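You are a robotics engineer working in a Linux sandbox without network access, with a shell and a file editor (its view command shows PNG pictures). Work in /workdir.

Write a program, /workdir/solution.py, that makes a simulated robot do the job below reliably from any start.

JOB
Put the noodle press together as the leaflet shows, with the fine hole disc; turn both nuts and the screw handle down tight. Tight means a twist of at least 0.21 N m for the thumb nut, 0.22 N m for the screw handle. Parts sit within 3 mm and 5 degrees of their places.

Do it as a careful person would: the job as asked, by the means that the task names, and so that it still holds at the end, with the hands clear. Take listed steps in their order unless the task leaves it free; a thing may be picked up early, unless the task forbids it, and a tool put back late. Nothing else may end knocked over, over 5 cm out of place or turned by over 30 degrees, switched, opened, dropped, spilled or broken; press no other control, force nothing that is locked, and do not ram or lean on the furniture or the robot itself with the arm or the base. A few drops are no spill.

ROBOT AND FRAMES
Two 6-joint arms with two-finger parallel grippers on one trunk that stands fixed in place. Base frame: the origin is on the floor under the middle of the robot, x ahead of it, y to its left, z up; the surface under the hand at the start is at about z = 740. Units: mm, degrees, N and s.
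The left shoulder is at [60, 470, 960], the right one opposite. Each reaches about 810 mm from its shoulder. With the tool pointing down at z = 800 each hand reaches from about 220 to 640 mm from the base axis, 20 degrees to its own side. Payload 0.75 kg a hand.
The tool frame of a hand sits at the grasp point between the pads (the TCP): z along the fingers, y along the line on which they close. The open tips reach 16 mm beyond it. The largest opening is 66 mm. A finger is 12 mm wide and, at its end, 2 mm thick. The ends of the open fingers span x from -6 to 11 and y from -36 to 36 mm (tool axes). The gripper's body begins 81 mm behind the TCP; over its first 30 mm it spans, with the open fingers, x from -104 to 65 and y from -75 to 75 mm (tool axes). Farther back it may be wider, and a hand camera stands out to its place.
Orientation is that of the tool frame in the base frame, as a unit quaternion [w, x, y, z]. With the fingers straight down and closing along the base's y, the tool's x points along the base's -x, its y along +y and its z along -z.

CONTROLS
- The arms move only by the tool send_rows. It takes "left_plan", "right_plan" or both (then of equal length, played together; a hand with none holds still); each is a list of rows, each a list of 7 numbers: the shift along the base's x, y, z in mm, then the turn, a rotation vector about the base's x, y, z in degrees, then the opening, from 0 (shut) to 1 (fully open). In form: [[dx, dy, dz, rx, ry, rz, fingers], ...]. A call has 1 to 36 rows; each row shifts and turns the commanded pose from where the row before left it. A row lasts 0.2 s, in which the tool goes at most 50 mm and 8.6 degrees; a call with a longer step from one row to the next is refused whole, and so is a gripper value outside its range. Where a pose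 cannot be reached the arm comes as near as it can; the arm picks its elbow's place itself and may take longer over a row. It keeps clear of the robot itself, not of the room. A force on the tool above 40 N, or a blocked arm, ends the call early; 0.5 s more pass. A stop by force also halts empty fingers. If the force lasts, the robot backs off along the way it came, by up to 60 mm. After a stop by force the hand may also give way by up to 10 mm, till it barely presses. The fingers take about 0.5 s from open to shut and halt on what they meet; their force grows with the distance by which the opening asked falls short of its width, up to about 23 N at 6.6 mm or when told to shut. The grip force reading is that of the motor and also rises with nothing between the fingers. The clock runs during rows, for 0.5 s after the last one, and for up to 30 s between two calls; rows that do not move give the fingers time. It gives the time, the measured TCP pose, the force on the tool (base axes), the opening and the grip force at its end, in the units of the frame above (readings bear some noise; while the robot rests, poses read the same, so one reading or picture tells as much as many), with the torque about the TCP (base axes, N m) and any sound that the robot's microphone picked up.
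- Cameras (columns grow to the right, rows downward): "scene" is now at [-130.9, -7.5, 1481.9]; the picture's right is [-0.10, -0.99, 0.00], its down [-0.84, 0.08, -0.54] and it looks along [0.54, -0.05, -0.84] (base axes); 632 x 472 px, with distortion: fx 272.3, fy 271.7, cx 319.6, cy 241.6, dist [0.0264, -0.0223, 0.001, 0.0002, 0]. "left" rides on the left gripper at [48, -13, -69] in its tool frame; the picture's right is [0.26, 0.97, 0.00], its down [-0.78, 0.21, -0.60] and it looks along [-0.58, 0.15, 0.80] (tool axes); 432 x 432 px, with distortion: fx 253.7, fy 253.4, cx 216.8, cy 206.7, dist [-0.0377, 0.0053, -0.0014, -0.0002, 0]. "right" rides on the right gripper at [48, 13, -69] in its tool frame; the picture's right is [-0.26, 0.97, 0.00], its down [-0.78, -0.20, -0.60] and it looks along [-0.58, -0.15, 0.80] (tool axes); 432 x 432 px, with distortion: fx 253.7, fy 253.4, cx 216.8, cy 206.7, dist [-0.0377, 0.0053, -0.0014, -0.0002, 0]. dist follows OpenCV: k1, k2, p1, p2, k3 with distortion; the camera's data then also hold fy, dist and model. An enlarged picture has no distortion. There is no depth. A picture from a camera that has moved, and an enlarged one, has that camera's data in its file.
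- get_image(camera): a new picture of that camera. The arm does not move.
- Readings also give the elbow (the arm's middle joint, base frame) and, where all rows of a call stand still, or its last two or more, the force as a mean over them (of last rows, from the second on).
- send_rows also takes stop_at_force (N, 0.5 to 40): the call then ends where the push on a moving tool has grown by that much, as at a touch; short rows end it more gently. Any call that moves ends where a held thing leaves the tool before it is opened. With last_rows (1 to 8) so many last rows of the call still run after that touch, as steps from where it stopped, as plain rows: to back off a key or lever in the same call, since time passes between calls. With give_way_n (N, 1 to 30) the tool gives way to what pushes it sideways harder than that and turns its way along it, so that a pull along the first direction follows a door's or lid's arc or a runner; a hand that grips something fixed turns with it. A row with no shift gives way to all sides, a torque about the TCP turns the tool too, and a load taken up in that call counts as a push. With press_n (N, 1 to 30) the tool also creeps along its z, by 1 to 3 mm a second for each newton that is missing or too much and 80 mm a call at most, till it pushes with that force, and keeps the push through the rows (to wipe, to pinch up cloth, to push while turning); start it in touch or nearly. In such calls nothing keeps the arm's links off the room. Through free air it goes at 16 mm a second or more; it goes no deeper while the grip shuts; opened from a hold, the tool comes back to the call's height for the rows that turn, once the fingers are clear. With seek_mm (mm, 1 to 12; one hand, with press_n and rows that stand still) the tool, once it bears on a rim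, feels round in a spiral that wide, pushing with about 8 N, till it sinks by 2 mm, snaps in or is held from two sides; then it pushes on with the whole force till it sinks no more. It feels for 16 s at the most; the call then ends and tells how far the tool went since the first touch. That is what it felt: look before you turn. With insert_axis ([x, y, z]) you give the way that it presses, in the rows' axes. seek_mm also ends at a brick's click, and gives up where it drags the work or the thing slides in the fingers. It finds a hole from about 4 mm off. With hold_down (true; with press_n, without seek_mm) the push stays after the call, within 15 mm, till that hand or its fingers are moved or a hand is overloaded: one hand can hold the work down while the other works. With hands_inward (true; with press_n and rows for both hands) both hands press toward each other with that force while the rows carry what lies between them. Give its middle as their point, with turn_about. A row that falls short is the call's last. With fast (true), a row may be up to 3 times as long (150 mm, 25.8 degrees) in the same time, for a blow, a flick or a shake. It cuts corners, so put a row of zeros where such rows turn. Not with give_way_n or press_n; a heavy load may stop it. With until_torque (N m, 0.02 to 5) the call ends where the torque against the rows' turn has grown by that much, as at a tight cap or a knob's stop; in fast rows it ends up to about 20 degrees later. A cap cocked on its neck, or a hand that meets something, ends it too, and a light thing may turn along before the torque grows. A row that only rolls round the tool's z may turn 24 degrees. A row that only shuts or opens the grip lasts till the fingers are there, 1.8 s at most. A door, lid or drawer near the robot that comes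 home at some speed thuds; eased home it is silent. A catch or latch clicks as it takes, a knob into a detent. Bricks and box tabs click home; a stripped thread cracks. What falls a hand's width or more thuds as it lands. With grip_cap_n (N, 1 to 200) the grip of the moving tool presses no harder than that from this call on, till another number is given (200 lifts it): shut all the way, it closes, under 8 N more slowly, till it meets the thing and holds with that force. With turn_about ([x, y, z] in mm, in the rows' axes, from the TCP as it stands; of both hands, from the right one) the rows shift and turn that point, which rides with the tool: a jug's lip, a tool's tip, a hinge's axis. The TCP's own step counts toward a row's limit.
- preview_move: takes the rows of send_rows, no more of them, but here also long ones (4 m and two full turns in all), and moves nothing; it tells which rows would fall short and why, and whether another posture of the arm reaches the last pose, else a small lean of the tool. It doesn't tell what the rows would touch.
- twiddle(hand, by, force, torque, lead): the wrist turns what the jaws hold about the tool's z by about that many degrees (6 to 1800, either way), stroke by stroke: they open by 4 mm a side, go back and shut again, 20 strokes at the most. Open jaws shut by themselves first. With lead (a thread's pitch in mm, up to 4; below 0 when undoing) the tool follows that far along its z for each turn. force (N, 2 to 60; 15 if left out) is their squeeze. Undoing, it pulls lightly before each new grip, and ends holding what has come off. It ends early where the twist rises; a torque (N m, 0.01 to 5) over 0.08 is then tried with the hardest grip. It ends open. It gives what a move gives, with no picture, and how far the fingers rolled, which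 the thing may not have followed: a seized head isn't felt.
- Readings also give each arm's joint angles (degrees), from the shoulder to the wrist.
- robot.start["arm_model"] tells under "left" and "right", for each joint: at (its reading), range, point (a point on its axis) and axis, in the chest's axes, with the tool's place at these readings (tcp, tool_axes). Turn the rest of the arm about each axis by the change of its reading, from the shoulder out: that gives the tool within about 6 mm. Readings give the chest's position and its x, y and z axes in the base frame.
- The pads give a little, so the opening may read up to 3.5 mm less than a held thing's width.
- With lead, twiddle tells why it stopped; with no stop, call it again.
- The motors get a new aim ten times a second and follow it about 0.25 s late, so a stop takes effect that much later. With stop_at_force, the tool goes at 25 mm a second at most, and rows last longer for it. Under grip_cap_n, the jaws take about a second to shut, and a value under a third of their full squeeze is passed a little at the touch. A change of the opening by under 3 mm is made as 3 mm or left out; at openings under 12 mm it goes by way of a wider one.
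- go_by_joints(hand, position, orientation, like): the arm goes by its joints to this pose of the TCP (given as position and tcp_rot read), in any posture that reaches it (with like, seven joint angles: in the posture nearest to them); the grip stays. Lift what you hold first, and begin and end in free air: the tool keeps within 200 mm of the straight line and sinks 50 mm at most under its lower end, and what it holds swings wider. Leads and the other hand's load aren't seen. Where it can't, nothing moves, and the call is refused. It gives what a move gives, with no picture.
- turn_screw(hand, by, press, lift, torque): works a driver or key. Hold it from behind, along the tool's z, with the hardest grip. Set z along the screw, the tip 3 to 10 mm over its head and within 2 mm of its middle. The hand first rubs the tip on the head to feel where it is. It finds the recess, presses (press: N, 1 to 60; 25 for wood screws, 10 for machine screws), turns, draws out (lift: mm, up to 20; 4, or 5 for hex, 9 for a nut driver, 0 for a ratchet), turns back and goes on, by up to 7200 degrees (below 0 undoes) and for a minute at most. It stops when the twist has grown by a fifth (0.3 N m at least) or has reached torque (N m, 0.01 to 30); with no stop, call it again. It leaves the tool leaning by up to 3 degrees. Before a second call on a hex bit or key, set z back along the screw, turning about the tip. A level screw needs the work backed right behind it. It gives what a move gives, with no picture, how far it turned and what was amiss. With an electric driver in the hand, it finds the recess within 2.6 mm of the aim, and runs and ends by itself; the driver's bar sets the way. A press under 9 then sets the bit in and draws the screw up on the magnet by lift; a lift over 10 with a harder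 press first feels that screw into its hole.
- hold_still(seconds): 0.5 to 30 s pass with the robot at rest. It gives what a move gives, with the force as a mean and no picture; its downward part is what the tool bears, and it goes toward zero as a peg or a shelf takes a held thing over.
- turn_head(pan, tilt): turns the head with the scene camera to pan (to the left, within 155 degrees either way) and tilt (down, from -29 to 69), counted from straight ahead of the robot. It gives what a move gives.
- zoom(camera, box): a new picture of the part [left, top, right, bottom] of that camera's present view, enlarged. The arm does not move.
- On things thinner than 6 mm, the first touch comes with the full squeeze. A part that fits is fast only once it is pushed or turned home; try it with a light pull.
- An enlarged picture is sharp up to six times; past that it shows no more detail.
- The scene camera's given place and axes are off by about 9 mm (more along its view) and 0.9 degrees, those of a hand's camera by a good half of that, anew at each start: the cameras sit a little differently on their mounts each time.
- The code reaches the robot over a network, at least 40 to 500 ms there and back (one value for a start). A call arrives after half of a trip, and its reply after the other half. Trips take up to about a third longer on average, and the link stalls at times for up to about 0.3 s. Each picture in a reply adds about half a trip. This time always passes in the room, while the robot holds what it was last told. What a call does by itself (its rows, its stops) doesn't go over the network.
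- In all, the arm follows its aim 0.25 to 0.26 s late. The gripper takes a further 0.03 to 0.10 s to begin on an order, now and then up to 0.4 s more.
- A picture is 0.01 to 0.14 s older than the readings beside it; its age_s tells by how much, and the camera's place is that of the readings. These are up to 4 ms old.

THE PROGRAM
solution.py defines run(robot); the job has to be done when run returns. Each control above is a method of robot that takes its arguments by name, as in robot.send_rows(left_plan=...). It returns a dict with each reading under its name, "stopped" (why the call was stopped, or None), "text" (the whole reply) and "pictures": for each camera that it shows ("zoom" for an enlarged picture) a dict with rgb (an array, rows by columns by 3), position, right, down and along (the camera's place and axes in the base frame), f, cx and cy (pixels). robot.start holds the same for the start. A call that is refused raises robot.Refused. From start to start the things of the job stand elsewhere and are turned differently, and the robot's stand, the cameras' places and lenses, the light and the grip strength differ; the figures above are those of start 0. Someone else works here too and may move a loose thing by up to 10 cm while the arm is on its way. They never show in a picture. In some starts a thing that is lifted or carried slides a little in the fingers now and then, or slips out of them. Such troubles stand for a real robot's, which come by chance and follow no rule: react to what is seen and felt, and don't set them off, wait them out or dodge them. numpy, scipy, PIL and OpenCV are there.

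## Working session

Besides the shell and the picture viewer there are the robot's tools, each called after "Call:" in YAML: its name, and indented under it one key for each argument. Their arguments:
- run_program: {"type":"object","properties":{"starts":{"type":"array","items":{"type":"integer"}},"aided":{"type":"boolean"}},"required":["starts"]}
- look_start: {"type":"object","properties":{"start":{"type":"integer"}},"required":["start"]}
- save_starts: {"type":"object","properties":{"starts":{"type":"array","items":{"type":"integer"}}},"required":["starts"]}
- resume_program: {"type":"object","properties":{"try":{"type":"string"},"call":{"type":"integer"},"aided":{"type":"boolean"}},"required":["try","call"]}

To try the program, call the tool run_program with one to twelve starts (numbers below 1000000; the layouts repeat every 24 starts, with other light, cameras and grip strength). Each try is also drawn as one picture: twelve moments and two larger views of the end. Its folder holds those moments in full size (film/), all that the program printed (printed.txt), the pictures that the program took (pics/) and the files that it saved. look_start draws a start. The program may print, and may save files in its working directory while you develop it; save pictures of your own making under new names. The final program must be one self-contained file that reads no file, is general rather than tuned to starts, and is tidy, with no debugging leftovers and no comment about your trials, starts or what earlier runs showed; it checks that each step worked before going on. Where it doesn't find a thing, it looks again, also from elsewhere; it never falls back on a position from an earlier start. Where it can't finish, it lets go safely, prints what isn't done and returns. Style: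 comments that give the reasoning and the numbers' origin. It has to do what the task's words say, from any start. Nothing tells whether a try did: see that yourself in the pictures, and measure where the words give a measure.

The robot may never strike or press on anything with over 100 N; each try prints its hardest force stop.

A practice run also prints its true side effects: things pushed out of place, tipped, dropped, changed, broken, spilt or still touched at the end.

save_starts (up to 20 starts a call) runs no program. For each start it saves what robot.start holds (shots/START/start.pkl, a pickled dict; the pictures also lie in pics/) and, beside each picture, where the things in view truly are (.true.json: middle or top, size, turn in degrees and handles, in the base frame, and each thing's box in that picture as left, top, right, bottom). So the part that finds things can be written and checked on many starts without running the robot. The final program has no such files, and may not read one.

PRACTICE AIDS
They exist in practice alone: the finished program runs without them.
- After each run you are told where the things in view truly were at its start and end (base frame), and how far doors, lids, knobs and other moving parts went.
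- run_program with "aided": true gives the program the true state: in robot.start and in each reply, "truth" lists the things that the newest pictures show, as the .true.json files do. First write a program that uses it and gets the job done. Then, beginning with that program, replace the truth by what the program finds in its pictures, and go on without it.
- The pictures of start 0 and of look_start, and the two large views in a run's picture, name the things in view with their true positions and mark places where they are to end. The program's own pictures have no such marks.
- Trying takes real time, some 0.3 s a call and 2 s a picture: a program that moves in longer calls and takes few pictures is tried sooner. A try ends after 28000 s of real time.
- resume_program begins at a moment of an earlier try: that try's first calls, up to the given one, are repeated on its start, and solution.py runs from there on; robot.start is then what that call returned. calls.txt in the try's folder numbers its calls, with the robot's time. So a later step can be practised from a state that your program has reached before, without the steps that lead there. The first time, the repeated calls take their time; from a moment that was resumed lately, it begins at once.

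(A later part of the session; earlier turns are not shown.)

```bash
cd /workdir; grep -n "HAUL" runs/050_start168/log.txt; awk '/HAUL/{f=1} f{print; n++} n>45{exit}' runs/050_start168/log.txt | cut -c1-170; echo; awk '/HAUL/{f=1} f{print; n++} n>60{exit}' runs/050_start194/log.txt | cut -c1-170 | tail -32
```

```text
80:[78 t=150] HAUL right -75.0 19 [-146.1  -32.3    0.     0.     0.   -46.8] ['first nut']
[78 t=150] HAUL right -75.0 19 [-146.1  -32.3    0.     0.     0.   -46.8] ['first nut']
[78 t=150]  PULL 10 [-63.9 -21.    0.    0.    0.  -30. ] cost 3.4
    [81] right sees frame   ok sc 0.81 n 517 sur 2.0 d [-2.7  2.7  0.9  0.1  0.3  0.2] err [ 4.3  1.8 -0. ] tilt 0.1/0
    settle right in 1: [-1.3 -0.3 -0.2 -0.1  0.3  0.5]
    [83] right sees frame   ok sc 0.79 n 498 sur 0.4 d [0.2 0.2 0.5 0.1 0.  0. ] err [ 4.4  1.9 -0. ] tilt 0.1/0
    push short [-10.5   2.8   0. ] [19.7, 7.7, -8.7]
    [87] right sees frame   ok sc 0.76 n 404 sur 0.5 d [-1.   0.6  0.8  0.2  0.   0.6] err [3.  1.  0.3] tilt 0.2/0
    push short [-14.5   6.7  -0.2] [18.4, 4.0, -3.2]
    [89] right sees frame   ok sc 0.74 n 405 sur 0.7 d [-1.6  0.3  0.3  0.   0.   2. ] err [4.3 1.6 0.5] tilt 0.2/0
    push short [-15.3   8.4  -0. ] [17.2, 1.8, -4.1]
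    [91] right sees frame   ok sc 0.77 n 419 sur 0.9 d [-1.7  0.4  0.3  0.   0.   2.2] err [3.5 1.4 0.6] tilt 0.2/0
    push short [-15.3   7.3  -0.1] [18.1, 2.2, -4.3]
    [93] right sees frame   ok sc 0.77 n 418 sur 0.4 d [-1.2 -0.2 -0.   0.   0.1  1.6] err [3.8 0.7 0.6] tilt 0.3/0
    push short [-15.4   5.7  -0. ] [17.9, 1.7, -3.2]
    [95] right sees frame   ok sc 0.78 n 408 sur 0.1 d [-0.4  0.3  0.2  0.  -0.   0.6] err [3.9 1.2 0.8] tilt 0.3/0
    [99] right sees frame   ok sc 0.81 n 518 sur 0.2 d [-0.2 -0.4  0.5  0.1  0.1 -0.2] err [ 3.8  1.2 -0. ] tilt 0.0/0
[99 t=181]   pulled [-1.7  0.4  0.   0.1  0.1  4.4]
[99 t=181]  PULL 10 [-81.2 -10.9   0.    0.    0.  -20.1] cost 4.8
    [101] right sees frame   ok sc 0.82 n 501 sur 0.4 d [-0.8 -0.6  0.2  0.   0.  -0.1] err [ 3.4  0.8 -0. ] tilt 0.0/0
    settle right in 3: [ 0.4  0.7  0.9 -0.2  0.1 -0.1]
    [105] right sees frame   ok sc 0.87 n 419 sur 0.0 d [-0.  -0.  -0.1  0.   0.   0.1] err [ 3.4  0.8 -0. ] tilt 0.0/0
    push short [-14.5   4.7   0.1] [22.1, 5.7, -6.8]
    [109] right sees frame   ok sc 0.95 n 317 sur 0.5 d [ 1.  -0.5  0.5  0.   0.   1.5] err [3.7 0.9 0.2] tilt 0.1/0
    push short [-14.3   6.4   0.8] [17.8, 2.0, -7.2]
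    [111] right sees frame   ok sc 0.95 n 296 sur 2.9 d [ 3.1 -2.5 -0.1 -0.   0.1  3.5] err [3.2 0.8 0.1] tilt 0.1/0
    push short [-14.6   7.3   1.1] [18.1, -1.7, -5.5]
    [113] right sees frame   ok sc 0.80 n 247 sur 4.4 d [ 1.6 -4.2  1.3  0.2 -1.1 -1.8] err [1.  0.5 1. ] tilt 1.0/0
    push short [-10.5   8.2   1.5] [11.7, -7.5, -2.4]
    [115] right sees frame   NO sc 0.37 n 239 sur 2.0 d [ 1.2 -2.4  0.3  0.1  1.1  0.9] err [-2.5 17.4  1. ] tilt 1.0/0
    [116] right sees frame   ok sc 0.63 n 209 sur 0.8 d [  3.  -17.4  -0.3   0.9   1.2 -11.7] err [ 2.6 -0.5  0.8] tilt 1.0/0
[116 t=208] TROUBLE the frame is not where it was
Trying again, as the frame is not where it was.
    [135] scene sees frame   ok sc 0.84 n 611 sur 1.0 d [ 2.5 -2.  -1.9 -0.1  0.1 -0.7] err [ 4.8  1.2 -0. ] tilt 0.1/0
    [135] scene sees bar     ok sc 0.97 n 300 sur 0.4 d [ 0.9 -0.8 -1.6  0.   0.  -0. ] err [3.5 0.9 6.1] tilt 0.0/0
    [135] scene sees dish    ok sc 0.89 n 293 sur 0.1 d [-0.  -0.1 -0.1  0.   0.   1.7] err [4.7 1.5 0. ] tilt 0.0/0
    [135] scene sees screw   ok sc 0.75 n 154 sur 0.1 d [-0.3 -0.1 -0.  -0.   0.   0.1] err [ 3.5  0.5 -0.5] tilt 93.0/93
    [135] scene sees barrel  ok sc 0.70 n 167 sur 0.2 d [-0.9  0.1  2.5  0.2 -0.  11.4] err [3.5 1.5 0. ] tilt 0.1/0
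    [135] scene sees block   ok sc 0.82 n 185 sur 0.2 d [-0.7  0.7  1.1  0.   0.  -0. ]
    [135] scene sees piston  ok sc 0.78 n 164 sur 0.1 d [-0.3  0.2  0.7 -0.  -0.  -0.3] err [ 4.5  1.2 -5.5] tilt 0.0/0
    [135] scene sees disc    ok sc 0.96 n 62 sur 0.1 d [ 0.3  0.2 -0.6 -0.   0.   0.4] err [  3.8 -99.1   0.5] tilt 0.0/0
    [135] scene sees disc    ok sc 0.93 n 61 sur 0.0 d [ 0.3  0.3 -0.6 -0.   0.   0.1] err [4.  0.8 0.5] tilt 0.1/0
    [135] scene sees first nut ok sc 0.90 n 47 sur 0.7 d [-1.7 -0.2 -0.5  0.   0.  -0.1] err [4.7 1.1 1.9] tilt 0.0/0
    [135] scene sees second nut ok sc 0.87 n 49 sur 0.0 d [ 0.1 -0.1 -0.1  0.   0.   0. ] err [4.5 0.5 1.9] tilt 0.0/0
== checkpoint 135 dish t=218 cpu=138
  rehearsed None 0 23.9
[135 t=218] PICK dish left from [431.3 391.1 740. ] tilt 44 w 3.5 back False

    [162] scene sees first nut ok sc 0.98 n 40 sur 0.0 d [-0.  -0.1 -0.1 -0.   0.   0. ] err [ 1.6 -1.6  1.9] tilt 0.0/0
    [162] scene sees second nut ok sc 0.90 n 44 sur 0.0 d [ 0.  -0.  -0.1  0.   0.  -0. ] err [ 0.8 -1.2  1.9] tilt 0.0/0
== checkpoint 162 dish t=263 cpu=238
  rehearsed None 3 38.8
  rehearsed ('left', 28) 0 149.5
  rehearsed ('left', 31) 0 112.3
  rehearsed ('right', 21) 0 57.1
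  rehearsed ('right', 23) 0 56.9
[162 t=263] HAUL right 75.0 23 [-109.3 -124.6    0.     0.     0.   -63.6] []
[162 t=263]  PULL 12 [-36.4 -86.2   0.    0.    0.  -27.8] cost 4.2
    [164] right sees frame   ok sc 0.78 n 269 sur 0.4 d [ 0.3 -1.2 -0.1  0.  -0.  -0. ] err [ 2.5 -0.7 -0. ] tilt 0.1/0
    settle right in 1: [ 0.4  0.7  1.8  0.  -0.4 -0.2]
    [166] right sees frame   ok sc 0.85 n 223 sur 0.4 d [-0.4 -0.1 -0.2  0.   0.1  0.1] err [ 2.4 -0.8 -0. ] tilt 0.1/0
    push short [ 1.2 -7.4  0.2] [13.0, 21.8, -8.2]
    [170] right sees frame   ok sc 0.89 n 109 sur 0.2 d [-0.5  1.1  0.2  0.   0.   0.2] err [ 2.6 -1.   0.1] tilt 0.1/0
    push short [  4.4 -13.    0.1] [9.5, 22.3, -9.2]
    [172] right sees frame   ok sc 0.87 n 105 sur 0.2 d [-1.   0.6  0.2  0.  -0.1 -0.3] err [ 2.2 -1.4  0.2] tilt 0.0/0
    push short [  4.8 -14.1   0.3] [9.6, 22.2, -9.9]
    [174] right sees frame   ok sc 0.85 n 100 sur 0.3 d [-0.8  0.4  0.5  0.   0.  -1.3] err [ 3.1 -1.5  0.4] tilt 0.0/0
    push short [  2.4 -10.9   0.3] [11.7, 21.3, -9.8]
    [176] right sees frame   ok sc 0.85 n 113 sur 0.0 d [-0.6  0.2 -0.   0.   0.  -0.1] err [ 2.5 -1.7  0.4] tilt 0.0/0
    push short [-2.9 -5.5 -0.3] [13.3, 16.9, -11.0]
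    [178] right sees frame   ok sc 0.86 n 116 sur 0.0 d [-0.4  0.2 -0.2 -0.   0.   0.3] err [ 3.1 -1.3  0.3] tilt 0.0/0
    push short [-4.5 -0.3 -0.8] [14.6, 13.0, -10.2]
    [180] right sees frame   ok sc 0.85 n 123 sur 0.2 d [-0.8  0.1  0.3  0.  -0.   0.7] err [ 2.5 -2.1  0.5] tilt 0.0/0
    [184] right sees frame   ok sc 0.84 n 366 sur 0.1 d [ 0.1 -0.2  0.3  0.  -0.1 -0.1] err [ 2.5 -1.4 -0. ] tilt 0.0/0
[184 t=325]   pulled [-3.7 -1.8 -0.   0.1 -0.   0.9]
[184 t=325]  PULL 12 [-69.7 -35.5   0.   -0.    0.  -35.9] cost 3.1
    [187] right sees frame   ok sc 0.81 n 519 sur 3.4 d [-2.2  3.6  1.3  0.3  0.2 -0.1] err [ 1.8 -0.  -0. ] tilt 0.0/0
    settle right in 1: [-0.7 -1.2  0.2  0.3 -0.   0.1]
    [189] right sees frame   ok sc 0.79 n 499 sur 0.3 d [-0.4 -0.2  0.2  0.1  0.  -0. ] err [ 1.6 -0.2 -0. ] tilt 0.1/0
    push short [-6.7 -2.1 -0.3] [17.7, 10.9, -10.1]
```

```bash
cd /workdir; sed -n 200,446p src/85_plan.py
```

```text
        # Beside the ring there is just room for the shut fingers; as they open, one may brush it.
        cost = arm.strain(way + back, self.obstacles, grip.width if seat.sideways else released(grip), 1, self.kind)
        if np.isfinite(cost):
            # Up to the seat itself, the thing needs room of its own.
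            load = [moved_balls(tool @ inv(grip.hold), self.kind.balls) for tool in way[:-2 if seat.parent else None]]
            if self.obstacles.room(np.vstack(load), table=False) > (4 if seat.parent else 18):
                # With the camera beyond the bar's end, the bar does not hide the post that a nut is to go on.
                return cost + bool(seat.parent) * max(0, -(seat.local @ grip.hold)[:2, 0] @ seat.local[:2, 3] / STUD)
        return np.inf

    def put(self, arm, grip, seat):
        """The least strain with which the thing, so held, goes to the seat, and the seat so turned."""
        if seat.plumb and not grip.plumb:
            return np.inf, None
        if seat.plumb and self.kind is SCREW and not in_line(inv(grip.hold)):
            cost = folding(arm, seat.parent, inv(grip.hold), self.obstacles)[0]
            return cost, seat if np.isfinite(cost) else None
        if seat.parent and self.kind in RIGHTING and tilt_of(grip.hold) < 122:
            return np.inf, None  # from a nearly level hand, the camera does not see into the seat
        angles = spins(self.kind) if seat.parent and self.kind is not SCREW else range(0, 360, 20)
        seats = [seat.turned(self.kind, angle) for angle in angles]
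        return min([(np.inf, None), *((self.strain(arm, grip, seat), seat) for seat in seats)], key=rating)

    def putters(self, seat, arms):
        return [arm for arm in arms if any(self.put(arm, grip, seat)[1] for grip in self.grips)]

    def direct(self, seat, arms, place=None):
        """The best move straight to the seat; None if there is none."""
        best = None
        for cost, arm, grip in self.options(arms, place):
            if best and grip.cost > best.cost:
                break
            if not best or cost < best.cost:
                more, turned = self.put(arm, grip, seat)
                if turned and (not best or cost + more < best.cost):
                    best = Move(cost + more, self.thing, arm, grip, turned)
        return best

    def aside(self, toward, onward, lying=None):
        """The best move to a free spot on the table, near one of these arms. onward tells what it would cost
        to go on from a pose there, or None if that pose will not do. Unless told how it is to lie, the thing is
        put the right way up."""
        def beyond(point, arms):
            return min(max(norm((point - arm.link.shoulder)[:2]) - 470, 0) for arm in arms)

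        def promise(spot):
            room = self.obstacles.room(np.array([[*spot, radius]]), table=False, enough=60)
            return np.inf if room < 15 else (1.5 * beyond(spot, toward) + beyond(spot, takers) - 2 * room
                                             + 0.1 * norm(spot - self.thing.middle))

        takers = self.takers()
        if not takers:
            return None
        period, lying = (self.kind.period, self.kind.lying(0, 0)) if lying is None else (360, lying)
        lying = shifted(lying, -apply(lying, self.kind.shape.middle) * (1, 1, 0))
        radius = np.ptp(apply(lying, self.kind.balls[:, :3])[:, :2], axis=0).min() / 2
        spots = grid(np.arange(self.rig.near + 30 + radius, 600, 35), np.arange(-560, 561, 35), [TABLE + 10])
        moves = []
        for spot in sorted(spots, key=promise)[:90]:
            seat = Seat(None, shifted(lying, spot * (1, 1, 0)))
            # A first guess at the turn spares most of the search for a move.
            move = any(onward(seat.turned(self.kind, angle).place) is not None
                       for angle in range(0, max(period, 1), 60)) and self.direct(seat, takers)
            if move and apply(move.seat.place, self.kind.balls[:, :3])[:, 0].min() > self.rig.near + 20:
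                more = onward(move.seat.place)
                moves += [] if more is None else [move._replace(cost=move.cost + more)]
            if len(moves) == 3:
                break
        return min(moves, key=lambda move: move.cost, default=None)

    def route(self, seat, arms):
        """The move to the seat; or else one to a spot from which another hand or grip gets the thing there;
        or else one that at least brings it within reach of that other hand, if need be as it lies."""
        def onward(place):
            move = self.direct(seat, putters, place)
            return move and move.cost

        def taken(place):
            return min(map(rating, self.options(putters, place)), default=None)

        thing, move = self.thing, self.direct(seat, arms)
        putters = [] if move else self.putters(seat, arms)
        if putters:
            move = self.aside(putters, onward)
            if not move and (thing.toppled or not any(self.options(putters))):
                move = self.aside(putters, taken)
            if not move and thing.toppled:
                lying = shifted(thing.place, (TABLE - thing.outline[:, 2].min()) * UP)
                move = Planner(self.rig, thing, self.others, FROM_SIDE[self.kind]).aside(putters, taken, lying)
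        return move


def make_room(rig, thing, seat, arms, movable):
    """A move that takes away one of the movable parts, if that part keeps the thing from its seat."""
    def distance(other):
        return min(norm((other.middle - point)[:2]) for point in (thing.middle, seat.place[:3, 3]))

    for other in sorted((other for other in movable if distance(other) < 220), key=distance):
        rest = rig.layout(but=[thing, other])
        if Planner(rig, thing, rest).route(seat, arms):
            def onward(place):
                middle = apply(place, other.shape.middle)
                return 0 if min(norm((middle - point)[:2]) for point in (thing.middle, seat.place[:3, 3])) > 220 else None

            move = Planner(rig, other).aside(rig.arms, onward)
            if move:
                return move
    return None


def meeting(rig, thing, arm, hold):
    """The strain, this arm's pose and the other's grip for passing on a thing that it holds from below."""
    other, best = rig.other(arm), (np.inf, None, None)
    room, side = Obstacles(rig.layout(but=[thing])), np.sign(arm.link.shoulder[1])
    for z, yaw, pitch, roll in itertools.product((900, 1000, 1100), (50, 70, 90), (0, 20, 40), range(0, 360, 30)):
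        there = pose((400, 0, z), rot((0, 0, side * yaw)) @ rot((0, 90 + pitch, 0)) @ rot((0, 0, roll)))
        way = [shifted(there, -by * there[:3, 2]) for by in (60, 25, 0)]
        cost = z / 200 + other.strain(way, room, least=25, load=thing.kind)  # the lower, the shorter a fall
        for grip in FROM_ABOVE[thing.kind] if cost < best[0] else ():
            place = there @ inv(grip.hold)
            tool = place @ hold
            total = cost + grip.cost + arm.strain([tool, shifted(tool, -50 * tool[:3, 2])], room, least=25, load=thing.kind)
            if total < best[0] and room.room(moved_balls(place, thing.kind.balls)) > 25:
                giver = Obstacles([], np.vstack(arm.balls(arm.solve(tool), grip.width)))
                total += max(other.strain(way, giver, opening, 2) for opening in (grip.opening, grip.width))
                best = min(best, (total, tool, grip._replace(backward=True)), key=rating)
    return best


# ---------------------------------------------------------------- bringing the frame within reach

# path holds the frame's poses; in_way the loose parts that lie on it.
Haul = collections.namedtuple("Haul", "cost arm post path in_way")
PINCH, BITE = 100.0, 17.0  # a post is pinched just over the bridge, lest the frame tip, and deep between the fingers


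def workable(arm, frame, margin=0.0):
    """Whether this arm's wrist gets upright over both studs and over the screw, even margin mm farther out."""
    for point in ((0, 0, BOSS_TOP + 115), (-STUD, 0, STUD_TOP + 42), (STUD, 0, STUD_TOP + 42)):
        point = apply(frame, point)
        out = unit((point - arm.link.shoulder) * (1, 1, 0))
        q = arm.solve(pose(point + margin * out, rot((0, 0, bearing(out))) @ rot((0, 180, 0))))
        if q is None or spare(q) < 3:
            return False
    return True


def towed(frame, post, step):
    """The frame's pose after one post is pulled by a small step. It trails like a cart, held back by the friction
    under its base, which on average acts 62 mm from the middle."""
    across = np.cross(UP, frame[:3, 0]) * post
    turn = np.degrees(across @ step / (62 ** 2 + post ** 2))
    return shifted(turned_about(frame, apply(frame, (post, 0, 0)), turn * UP), step)


def hauls(rig, arm, frame, movable):
    """All pulls on a post, straight or curved, that make the frame workable for this arm and keep it off what
    must stay; each as short as can be, and also drawn out by 4, 8 and 12 cm."""
    base = np.c_[grid(np.linspace(-85, 85, 9), np.linspace(-55, 55, 6), [8]), np.full(54, 10)]
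    fixed = Obstacles(rig.layout(but=[thing for thing in rig.things if thing.root is frame or thing in movable]))
    loose = {thing: Obstacles([(thing.kind, thing.place)]) for thing in movable}
    at_start = fixed.room(moved_balls(frame.place, base), table=False)
    for post, aside, bend in itertools.product((-STUD, STUD), range(-80, 81, 10), (0, -2, 2, -4, 4)):
        way = bearing(arm.link.shoulder - apply(frame.place, (post, 0, 0))) + aside
        # A frame that is pushed by its rear post would jack-knife.
        pushed = max(0, 0.3 - np.sign(post) * np.cos(np.radians(way - yaw_of(frame.place))))
        path, overhang, beyond = [frame.place], 0, 0
        while len(path) < 42 and beyond <= 12:
            path = path + [towed(path[-1], post, 10 * rot((0, 0, way + bend * len(path)))[:, 0])]
            balls = moved_balls(path[-1], base)
            # A corner may stand out over the table's edge; with its middle near that, the frame would tip.
            overhang = max(overhang, rig.near - balls[:, 0].min())
            if fixed.room(balls, table=False) < min(at_start - 1 + len(path), 14) or path[-1][0, 3] < rig.near + 40:
                break
            if workable(arm, path[-1], 12):
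                if beyond % 4 == 0:
                    lane = np.vstack([moved_balls(place, base) for place in path[::-3]])
                    in_way = [thing for thing in movable if loose[thing].room(lane, table=False) < 15]
                    cost = len(path) / 8 + len(in_way) + 4 * pushed + overhang / 15 + abs(bend) / 6
                    yield Haul(cost, arm, post, path, in_way)
                beyond += 1


def layout_after(rig, frame, place, but=()):
    """The kinds and poses of the things, with the frame and what it bears moved to a place."""
    move = place @ inv(frame.place)
    return [(thing.kind, move @ thing.place if thing.root is frame else thing.place)
            for thing in rig.things if thing not in but]


def stretches(path):
    """A haul's path in even parts of up to 11 cm. In a longer one the pull turns too far from the hold."""
    marks = np.linspace(0, len(path) - 1, (len(path) - 2) // 11 + 2).round().astype(int)
    return [path[first:last + 1] for first, last in zip(marks, marks[1:])]


def pinch(rig, haul, frame, stretch):
    """The strain and the tool's first pose for the best hold on the post over a stretch of the haul."""
    best, poses = (np.inf, None), [stretch[k] for k in (0, len(stretch) // 2, -1)]
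    posts = [apply(place, (haul.post, 0, PINCH)) for place in poses]
    pull = unit(posts[-1] - posts[0])
    scenes = [Obstacles(layout_after(rig, frame, place, haul.in_way)) for place in poses]
    for yaw, tilt in itertools.product(range(0, 360, 15), (-55, -45, 35, 45, 55)):
        tool = upright(*posts[0], yaw) @ aimed((0, 0, 0), BITE, tilt)
        # The post creeps between the pads unless it is pulled along the line on which they close. The worst is a
        # pull that draws it toward their tips.
        cost = 3 * (1 - (tool[:3, 1] @ pull) ** 2) + 6 * max(0, -tool[:3, 2] @ pull)
        for post, scene in zip(posts, scenes):
            if cost < best[0]:
                there = shifted(tool, post - posts[0])
                cost += haul.arm.strain([shifted(there, by * way_off(tool)) for by in (45, 22, 0)], scene, 36) / 3
        best = min(best, (cost, tool), key=rating)
    return best


def way_off(tool):
    """The direction in which tilted fingers leave an upright post."""
    return unit(unit(-tool[:3, 2] * (1, 1, 0)) + 0.4 * UP)


def choice_of_hauls(rig, arm, frame, movable):
    """The hauls that this arm can pinch, the easiest first, and of those that end alike only one."""
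    ends = []
    for haul in sorted(hauls(rig, arm, frame, movable), key=rating)[:250]:
        if all(norm(gap(haul.path[-1], end) * (1, 1, 0, 0, 0, 2.5)) > 35 for end in ends):
            haul = haul._replace(cost=haul.cost + sum(pinch(rig, haul, frame, part)[0] for part in stretches(haul.path)))
            if np.isfinite(haul.cost):
                ends.append(haul.path[-1])
                # What the frame would shut in has to go first as well.
                shut_in = [thing for thing in movable if thing not in haul.in_way and not Planner(
                    rig, thing, layout_after(rig, frame, haul.path[-1], [thing, *haul.in_way])).takers()]
                yield haul._replace(in_way=haul.in_way + shut_in)


def out_of_way(rig, frame, haul, thing):
    """A move that takes a part off the frame's path, to where the hauling arm gets at it afterwards."""
    def onward(place):
        if lane.room(moved_balls(place, thing.kind.balls), table=False) > 25:
            for grip in later.grips:
                cost = later.take(haul.arm, grip, place)[0] + grip.cost
                if np.isfinite(cost):
                    return cost
        return None

    lane = Obstacles([(FRAME, place) for place in haul.path[::-2]])
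    later = Planner(rig, thing, layout_after(rig, frame, haul.path[-1], [thing]))
    return Planner(rig, thing).aside([haul.arm], onward)
```

```bash
cd /workdir; sed -n 108,115p src/10_geom.py; cat src/20_shape.py src/30_parts.py
```

```text
def both_turned(t):
    return np.kron(np.eye(2), t[:3, :3])


# ---------------------------------------------------------------- shapes: edges to look for, solids that hide them

class Shape:
    """Edge samples and solids of one rigid thing, in its own frame.

    A sample has a point, a tangent, the normals of the two faces that meet there, the radius by which
    the edge is rounded, and weights for when it shows as an outline and as a crease.
    """

    def __init__(self, step=1.5):
        self.step = step
        self.rows = []
        self.cones = np.zeros((0, 6))
        self.hulls = []
        self.group = 0

    def _add(self, points, tangent, n1, n2, radius, outline, crease, smear=0.0):
        self.group += 1
        columns = [points, tangent, n1, n2]
        count = len(points)
        extra = [np.broadcast_to(v, count)[:, None] for v in (radius, outline, crease, smear, self.group)]
        self.rows.append(np.hstack([np.broadcast_to(c, (count, 3)) for c in columns] + extra))

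    def _along(self, a, b, count=None):
        a, b = np.asarray(a, float), np.asarray(b, float)
        count = count or max(2, int(norm(np.round(b - a)) / self.step))
        return a + (b - a) * ((np.arange(count) + 0.5) / count)[:, None]

    def line(self, a, b, n1, n2, radius=0.0, outline=1.0, crease=0.0):
        self._add(self._along(a, b), unit(np.subtract(b, a)), unit(n1), unit(n2), radius, outline, crease)

    def rod(self, a, b, radius, weight=1.0, smear=0.0):
        """The two outlines of a round rod; smear averages the picture along it, over a thread's pitch."""
        for side in (1, -1):
            self._add(self._along(a, b), side * unit(np.subtract(b, a)), 0, 0, radius, weight, 0, smear)

    def circle(self, at, r, z, n1, n2, outline=1.0, crease=0.0, smear=0.0):
        count = max(12, int(2 * np.pi * round(r) / self.step))
        angle = np.arange(count) * 2 * np.pi / count
        out = np.c_[np.cos(angle), np.sin(angle), np.zeros(count)]
        normals = [out * n[0] + UP * n[1] for n in (unit(n1), unit(n2))]
        self._add(out * r + (*at, z), np.cross(UP, out), *normals, 0, outline, crease, smear)

    def turned(self, profile, at=(0, 0), closed=False, ribs=0):
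        """A lathed solid. The profile runs anticlockwise in (r, z): (r, z, outline weight, crease weight)."""
        corners = np.array([p[:2] for p in profile], float)
        ends = np.roll(corners, -1, 0)
        normals = unit((ends - corners)[:, ::-1] * (1, -1))
        last = len(profile) if closed else len(profile) - 1
        for i, (r, z, outline, crease) in enumerate(profile):
            if (closed or 0 < i < last) and (outline or crease):
                self.circle(at, r, z, normals[i - 1], normals[i], outline, crease, ribs and r * 2 * np.pi / ribs)
            if i < last:
                self.cones = np.vstack([self.cones, (*at, r, z, *ends[i])])

    def solid(self, points):
        self.hulls.append(ConvexHull(np.asarray(points, float)).equations)

    def box(self, low, high, radius=0.0, top=0.0, bottom=1.0, sides=0.0):
        """A box with rounded edges; top and sides weigh its creases, bottom its lower outline."""
        low, high = np.add(low, radius, dtype=float), np.subtract(high, radius, dtype=float)
        axes = np.eye(3)
        self.hulls.append(np.r_[np.c_[axes, -high], np.c_[-axes, low]])
        for k in range(3):
            i, j = (k + 1) % 3, (k + 2) % 3
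            for si, sj in itertools.product((-1, 1), repeat=2):
                a = low.copy()
                a[i], a[j] = (low, high)[si > 0][i], (low, high)[sj > 0][j]
                b = a.copy()
                b[k] = high[k]
                below = k < 2 and a[2] == low[2]
                self.line(a, b, si * axes[i], sj * axes[j], radius, bottom if below else 1.0,
                          sides if k == 2 else 0.0 if below else top)

    def done(self):
        rows = np.vstack(self.rows)
        self.point, self.tangent, self.n1, self.n2 = (rows[:, i:i + 3] for i in (0, 3, 6, 9))
        self.radius, self.outline, self.crease, self.smear, self.group = rows[:, 12:].T
        self.smooth = ~self.n1.any(1)
        low = (self.point - self.radius[:, None]).min(0)
        high = (self.point + self.radius[:, None]).max(0)
        self.middle, self.size = (low + high) / 2, norm(high - low)
        return self

    def edges(self, eye, which=slice(None)):
        """Where the samples lie as seen from eye, their weights, and a way out of the solid from each."""
        point, n1, n2 = self.point[which], self.n1[which], self.n2[which]
        radius, smooth = self.radius[which], self.smooth[which]
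        view = unit(eye - point)
        side = unit(np.cross(self.tangent[which], view))
        side *= np.where(smooth | ((side * (n1 + n2)).sum(1) > 0), 1, -1)[:, None]
        # A sight line grazes a round edge a little before its middle.
        across = np.linalg.norm(np.cross(self.tangent[which], eye - point), axis=1)
        lead = np.clip(radius / np.maximum(across, 1e-6), 0, 0.9)[:, None]
        toward = unit(view - self.tangent[which] * (view * self.tangent[which]).sum(1, keepdims=True))
        side = side * np.sqrt(1 - lead ** 2) + toward * lead
        f1, f2 = (n1 * view).sum(1), (n2 * view).sum(1)
        outline = smooth | (f1 * f2 < 0)
        crease = (f1 > 0.03) & (f2 > 0.03)
        out = np.where(outline[:, None], side, unit(n1 + n2))
        weight = np.where(outline, self.outline[which], np.where(crease, self.crease[which], 0))
        return point + out * radius[:, None], weight, out

    def hides(self, points, eye):
        """Whether this shape lies between each of the points and the eye (all in its own frame)."""
        ray = eye - points
        hit = np.zeros(len(points), bool)
        with np.errstate(divide="ignore", invalid="ignore"):
            for planes in self.hulls:
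                rate = ray @ planes[:, :3].T
                t = -(points @ planes[:, :3].T + planes[:, 3]) / np.where(rate == 0, 1e-12, rate)
                enter = np.where(rate < 0, t, 0).max(1).clip(0)
                hit |= enter < np.where(rate >= 0, t, 1).min(1).clip(None, 1)
            if len(self.cones):
                cx, cy, r0, z0, r1, z1 = self.cones.T
                x, y, z = points[:, :1] - cx, points[:, 1:2] - cy, points[:, 2:]
                dx, dy, dz = ray[:, :1], ray[:, 1:2], ray[:, 2:]
                flat = abs(z1 - z0) < 1e-6
                t = (z0 - z) / dz
                r = np.hypot(x + t * dx, y + t * dy)
                hit |= (flat & (t > 0) & (t < 1) & ((r - r0) * (r - r1) < 0)).any(1)
                slope = np.where(flat, 0, (r1 - r0) / np.where(flat, 1, z1 - z0))
                r, dr = r0 + slope * (z - z0), slope * dz
                a, b, c = dx * dx + dy * dy - dr * dr, x * dx + y * dy - r * dr, x * x + y * y - r * r
                root = np.sqrt(b * b - a * c)
                for t in ((-b - root) / a, (-b + root) / a):
                    height = z + t * dz
                    hit |= (~flat & (t > 0) & (t < 1) & ((height - z0) * (height - z1) < 0)).any(1)
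        return hit


class Balls:
    """A rough outline of an arm, for what it hides."""

    def __init__(self, balls):
        self.balls, self.middle = balls, balls[:, :3].mean(0)
        self.size = 2 * (np.linalg.norm(balls[:, :3] - self.middle, axis=1) + balls[:, 3]).max()

    def hides(self, points, eye):
        ray, centres = points - eye, self.balls[:, :3] - eye
        along = unit(ray) @ centres.T
        within = (centres ** 2).sum(1) - along ** 2 < self.balls[:, 3] ** 2
        return (within & (along > 0) & (along < np.linalg.norm(ray, axis=1)[:, None])).any(1)


# ---------------------------------------------------------------- the things of the job (sizes measured in pictures)

def can(r, z0, z1, x=0.0, wall=np.inf):
    """A block of bulk, for keeping clear: centre, half sizes, corner radius, wall thickness."""
    return x, 0, (z0 + z1) / 2, 0, 0, (z1 - z0) / 2, r, wall


def slab(low, high):
    return (*np.add(low, high) / 2, *np.subtract(high, low) / 2, 0, np.inf)


def ring_of(r, z, count=8, x=0.0):
    angle = np.arange(count) * 2 * np.pi / count
    return np.c_[x + r * np.cos(angle), r * np.sin(angle), np.full(count, z)]


def grid(xs, ys, zs):
    return np.array(list(itertools.product(xs, ys, zs)), float)


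class Kind:
    """A kind of thing: its edges, its bulk, spots that show its colour, the turn after which it looks the same
    (0 for a round thing), how it lies on the table, by how many degrees it may lie tipped after a fall, and
    the colours that it shows when upside down, if these are others."""

    def __init__(self, name, shape, bulk, spots, period=0, rest=pose(), falls=(), underside=()):
        self.name, self.shape, self.period, self.rest = name, shape.done(), period, rest
        self.spots, self.underside = list(spots.items()), underside or list(spots.items())
        self.bulk = np.array(bulk, float)
        self.balls = np.vstack([self._skin(*block) for block in self.bulk])
        self.lies = [spun(yaw) @ rest for yaw in range(0, max(period, 1), 6)]
        self.fallen = [spun(yaw) @ self.tipped(angle) for angle in falls
                       for yaw in (range(0, 360, 10) if angle < 180 else range(0, max(period, 1), 6))]

    def tipped(self, angle):
        turn = pose(turn=(angle, 0, 0))
        x, y, _ = apply(turn, self.shape.middle)
        return shifted(turn, (-x, -y, -apply(turn, self.balls[:, :3])[:, 2].min()))

    @staticmethod
    def _skin(x, y, z, hx, hy, hz, r, _):
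        """Points (as balls of no radius) on the outside of one block."""
        def steps(half):
            return np.linspace(-half, half, int(half / 9) + 2)
        if r:
            points = np.vstack([ring_of(r, h, int(r / 3) + 6) for h in steps(hz)])
        else:
            points = grid(steps(hx), steps(hy), steps(hz))
        return np.c_[points + (x, y, z), np.zeros(len(points))]

    def lying(self, x, y, yaw=0.0):
        return upright(x, y, TABLE, yaw) @ self.rest


BASE_TOP, LEDGE, RING_TOP, BAR_SEAT, NUT_SEAT, BOSS_TOP, STUD_TOP = 14.0, 75.0, 90.0, 190.0, 204.0, 212.0, 220.0
STUD = 75.0  # from the frame's middle to a post
STAND_TOP = 12.0  # each disc is laid out on a stand
HANDLE = (0, 0, 90)  # the middle of the screw's handle, from its tip


def frame_kind():
    s, bulk = Shape(), [slab((-95, -65, 0), (95, 65, BASE_TOP)), can(33, 70, RING_TOP, wall=5)]
    s.box((-95, -65, -1), (95, 65, BASE_TOP), 5.5, bottom=0.5)
    for x in (-STUD, STUD):
        s.rod((x, 0, 21), (x, 0, 190), 7)
        s.rod((x, 0, 191), (x, 0, 218), 3.7, 0.6, 2.5)
        s.turned([(11, 12, 0, 0), (11, 18, 0.3, 0), (7, 20, 0, 0), (7, 190, 1, 0.3), (3.6, 190, 0, 0),
                  (3.6, 219, 0, 0), (3.3, STUD_TOP, 1, 0.3), (0, STUD_TOP, 0, 0)], (x, 0))
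        near, far = sorted(np.sign(x) * np.array([31, 86]))
        s.box((near, -11, 70), (far, 11, 82), 2)
        bulk += [can(7, 12, 190, x), can(4, 190, STUD_TOP, x), can(11, 12, 18, x), slab((near, -11, 70), (far, 11, 82))]
    s.turned([(19, 70, 1, 0), (33, 70, 1, 0), (33, RING_TOP, 1, 0.5), (28.4, RING_TOP, 1, 0.5), (26.3, LEDGE, 0, 0.3),
              (19, LEDGE, 1, 0.3)], closed=True)
    s.rod((0, 0, 70), (0, 0, RING_TOP), 33)
    return Kind("frame", s, bulk, {"green": grid((-85, -45, 0, 45, 85), (-55, -30, 30, 55), [BASE_TOP])}, 180)


def dish_kind():
    s = Shape()
    s.turned([(0, 0, 0, 0), (41.9, 0, 1, 0), (51, 15.2, 1, 0), (51.15, 16.1, 1, 0.5), (47.95, 16.1, 1, 1),
              (41.1, 0.2, 0, 1), (0, 0.2, 0, 0)])
    bulk = [can(51, 0, 17, wall=9), *(can(r, 0, 0.5) for r in (8, 22, 36))]  # its wall, and its floor in rings
    return Kind("dish", s, bulk, {"grey": np.r_[ring_of(44, 9, 12), ring_of(20, 1)]})


def disc_kind():
    s = Shape(1.0)
    s.turned([(0, 0, 0, 0), (23.7, 0, 1, 0), (25.5, 1.8, 1, 0), (25.5, 2.4, 1, 0), (24.9, 3, 1, 0), (0, 3, 0, 0)])
    return Kind("disc", s, [can(25.5, 0, 3)], {"brass": ring_of(21.5, 3, 12)})


def stand_kind():
    s = Shape()
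    s.turned([(0, 0, 0, 0), (15, 0, 1, 0), (15, STAND_TOP, 1, 0), (0, STAND_TOP, 0, 0)])
    return Kind("stand", s, [can(15, 0, STAND_TOP)], {})


def barrel_kind():
    s = Shape()
    s.turned([(21.5, 0, 1, 0), (24, 0, 1, 0), (25, 1, 1, 0), (25, 58.5, 1, 0), (23.5, 60, 1, 0), (21.5, 60, 1, 1)],
             closed=True)
    s.rod((0, 0, 2), (0, 0, 58), 25)
    return Kind("barrel", s, [can(25, 0, 60, wall=3.5)], {"brass": np.r_[ring_of(20, 8), ring_of(20, 28)]},
                falls=[90])


def piston_kind():
    s = Shape(1.0)
    # Its bright side mirrors the table, so its lower edge may not show.
    s.turned([(0, 0, 0, 0), (19.9, 0, 0.3, 0), (20.9, 1, 0.3, 0), (20.9, 19, 1, 1), (19.9, 20, 1, 0), (8.9, 20, 0, 0.4),
              (8.9, 74, 1, 0), (7.9, 75, 1, 0.3), (0, 75, 0, 0)])
    s.rod((0, 0, 2), (0, 0, 18), 20.9)
    s.rod((0, 0, 20), (0, 0, 73), 8.9)
    return Kind("piston", s, [can(20.9, 0, 20), can(8.9, 20, 75)],
                {"grey": np.r_[ring_of(16, 10), grid((0,), (0,), (35, 45, 55, 65))]}, falls=[90, 102])


def bar_kind():
    s = Shape()
    s.box((-92, -15, 0), (92, 15, 14), 0.2, top=0.3, bottom=0.6)
    for x in (-STUD, STUD):
        s.circle((x, 0), 4.75, 14, (0, 1), (-1, 0), 1, 1)
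    for x, r in ((-STUD, 4.75), (0, 6.4), (STUD, 4.75)):
        s.circle((x, 0), r, 0, (0, -1), (-1, 0), 1, 1)
    s.turned([(14, 14, 0, 1), (14, 22, 1, 0.3), (8.4, 22, 1, 0.5), (6.4, 20, 0, 0), (0, 20, 0, 0)])
    s.rod((0, 0, 15), (0, 0, 21), 14)
    paint = grid((-86, -60, -45, -30, 30, 45, 60, 86), (-8, 8), (8,))
    return Kind("bar", s, [slab((-92, -15, 0), (92, 15, 14)), can(14, 14, 22)], {"green": paint, "brass": ring_of(11, 22, 6)},
                180, falls=[180], underside=[("green", paint), ("green", ring_of(10, 0, 6))])


def nut_kind():
    s = Shape(0.8)
    # The rim is scalloped, so the hole's sharp edge counts for more.
    s.turned([(4.3, 0, 2, 2), (9, 0, 0.2, 0.5), (9, 4, 0, 0.5), (13.6, 4, 0.6, 0), (14.83, 5.2, 0.6, 0),
              (14.83, 14.6, 0.6, 0), (13.6, 16, 0.6, 0), (4.3, 16, 2, 2)], closed=True, ribs=18)
    s.rod((0, 0, 5.2), (0, 0, 14.6), 14.9)
    return Kind("nut", s, [can(15, 4, 16), can(9, 0, 4)], {"brass": ring_of(10, 13)}, falls=[90, 180])


def screw_kind():
    s = Shape(1.0)
    s.box((-31, -9, 81), (31, 9, 99), 6)
    s.turned([(0, 0, 0, 0), (4, 0, 1, 0), (5, 1.5, 0, 0), (5, 57, 0, 0), (11, 57, 1, 0.5), (11, 63, 1, 0.5),
              (7, 63, 0, 0.3), (7, 83, 0, 0)])
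    s.rod((0, 0, 3), (0, 0, 55), 5.56, 0.6, 4)
    s.rod((0, 0, 57), (0, 0, 63), 11)
    s.rod((0, 0, 63), (0, 0, 81), 7)
    # Lying, it rests on collar and handle, so its tip points 3 degrees up.
    return Kind("screw", s, [can(6, 0, 57), can(11, 57, 63), can(7, 63, 81), slab((-31, -9, 81), (31, 9, 99))],
                {"red": grid((-24, -12, 0, 12, 24), (0,), (87, 93)), "grey": grid((0,), (0,), (10, 25, 40, 60))},
                360, pose((0, 60, 14.1), (93, 0, 0)))


def block_kind():
    s = Shape()
    s.box((-20, -20, 0), (20, 20, 58), 0.3, top=0.4, sides=0.3)
    s.circle((0, 0), 7.5, 58, (0, 1), (-1, 0), 1, 1)
    return Kind("block", s, [slab((-20, -20, 0), (20, 20, 58))],
                {"brass": np.r_[ring_of(15, 58), ring_of(15, 12)]}, 90)


def leaflet_kind():
    """The leaning board, in its own plane: its rim, the printed grid and the dark view from above."""
    s = Shape(4.0)
    s.box((-210, 0, -2), (210, 302, 0), top=1.0)
    lines = [((x, 7), (x, 271)) for x in np.linspace(-201, 201, 6)] + [((-201, y), (201, y)) for y in (7, 139, 271)]
    patch = [(123.4, 38.7), (196.3, 38.7), (196.3, 87.8), (123.4, 87.8)]
    for weight, edges in ((0.4, lines), (1.0, zip(patch, patch[1:] + patch[:1]))):
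        for a, b in edges:
            s.line((*a, 0), (*b, 0), UP, UP, 0, 0, weight)
    return Kind("leaflet", s, [slab((-210, 0, -25), (210, 302, 0))], {"green": grid((130, 142, 178, 190), (44, 82), (0,))},
                360, pose((0, -94, 1), (61, 0, 0)))


FRAME, DISH, DISC, STAND, BARREL, PISTON, BAR, NUT, SCREW, BLOCK, LEAFLET = (make() for make in (
    frame_kind, dish_kind, disc_kind, stand_kind, barrel_kind, piston_kind, bar_kind, nut_kind, screw_kind,
    block_kind, leaflet_kind))
LEAFLET.lies = [spun(yaw) @ LEAFLET.rest for yaw in range(-120, -59, 2)]  # it faces the robot


# ---------------------------------------------------------------- the gripper (tool axes)

WIDEST, TIP = 66.0, 16.0


def finger_section(z, opening):
    """x range, inner and outer y of a finger at depth z. The fingers are wedges whose tips meet first."""
    back = TIP - z
    inner = opening / 2 - 0.1 + 0.103 * back
    return -1.8 - 0.371 * back, 8.2 + 0.17 * back, inner, inner + 1.9 + 0.447 * back


def lowest_tip(tool, opening):
    low, high, _, outer = finger_section(TIP, opening)
    return apply(tool, grid((low, high), (-outer, outer), [TIP]))[:, 2].min()


@functools.lru_cache(64)
def jaws(opening):
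    """The fingers as the hand's camera sees them."""
    s = Shape(0.7)
    for side in (-1, 1):
        def corner(z, which):
            low, high, inner, outer = finger_section(z, opening)
            x, y = ((high - 0.02 * (TIP - z), inner), (low, inner), (high + 0.02 * (TIP - z) - 0.2, outer), (low, outer))[which]
            return x, side * y, z
        inside, outside, front, back = (0, -side, -0.1), (0, side, 0.35), (1, 0, 0.2), (-1, 0, 0.35)
        s.line(corner(TIP, 0), corner(-29, 0), inside, front)
        s.line(corner(TIP, 1), corner(-39, 1), inside, back)
        s.line(corner(TIP, 2), corner(-19, 2), outside, front)
        s.line(corner(TIP, 0), corner(TIP, 1), inside, UP)
        s.line(corner(TIP, 0), corner(TIP, 2), front, UP)
        s.solid([corner(z, k) for z in (TIP, -52) for k in range(4)])
        s.solid([corner(z, k) for z in (-36, -75) for k in range(4)]
                + [(30, side * y, -52) for y in finger_section(-52, opening)[2:]])
    return s.done()


@functools.lru_cache(64)
def hand_balls(hand, opening):
    """Balls (x, y, z, radius) that fill the fingers, and those that fill the rest of the hand."""
    fingers = []
    for z in (15, 9, 2, -7, -18, -30, -42, -54, -68):
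        low, high, inner, outer = finger_section(max(z, -56), opening)
        r = min((outer - inner) / 2, 1 + (TIP - z) / 4)
        high = 29 if z < -45 else high  # near its root the finger bulges toward the camera
        fingers += [(x, side * (inner + outer) / 2, z, r) for side in (-1, 1)
                    for x in np.linspace(low + 0.7 * r, high - 0.7 * r, 3)]
    body = [(x, y, -95, 17) for x in (-21, 11) for y in np.linspace(-62, 62, 8)]
    body += [(52, 16 if hand == "right" else -16, -93, 17), (32, 0, -98, 14),  # the hand's camera on its stalk
             (-96, 0, -121, 27), (-80, 0, -138, 27), (-50, 0, -135, 20),  # the housing opposite
             (-8, 0, -130, 38), (0, 0, -165, 33), (0, 0, -200, 38)]
    return np.array(fingers), np.array(body, float)
```

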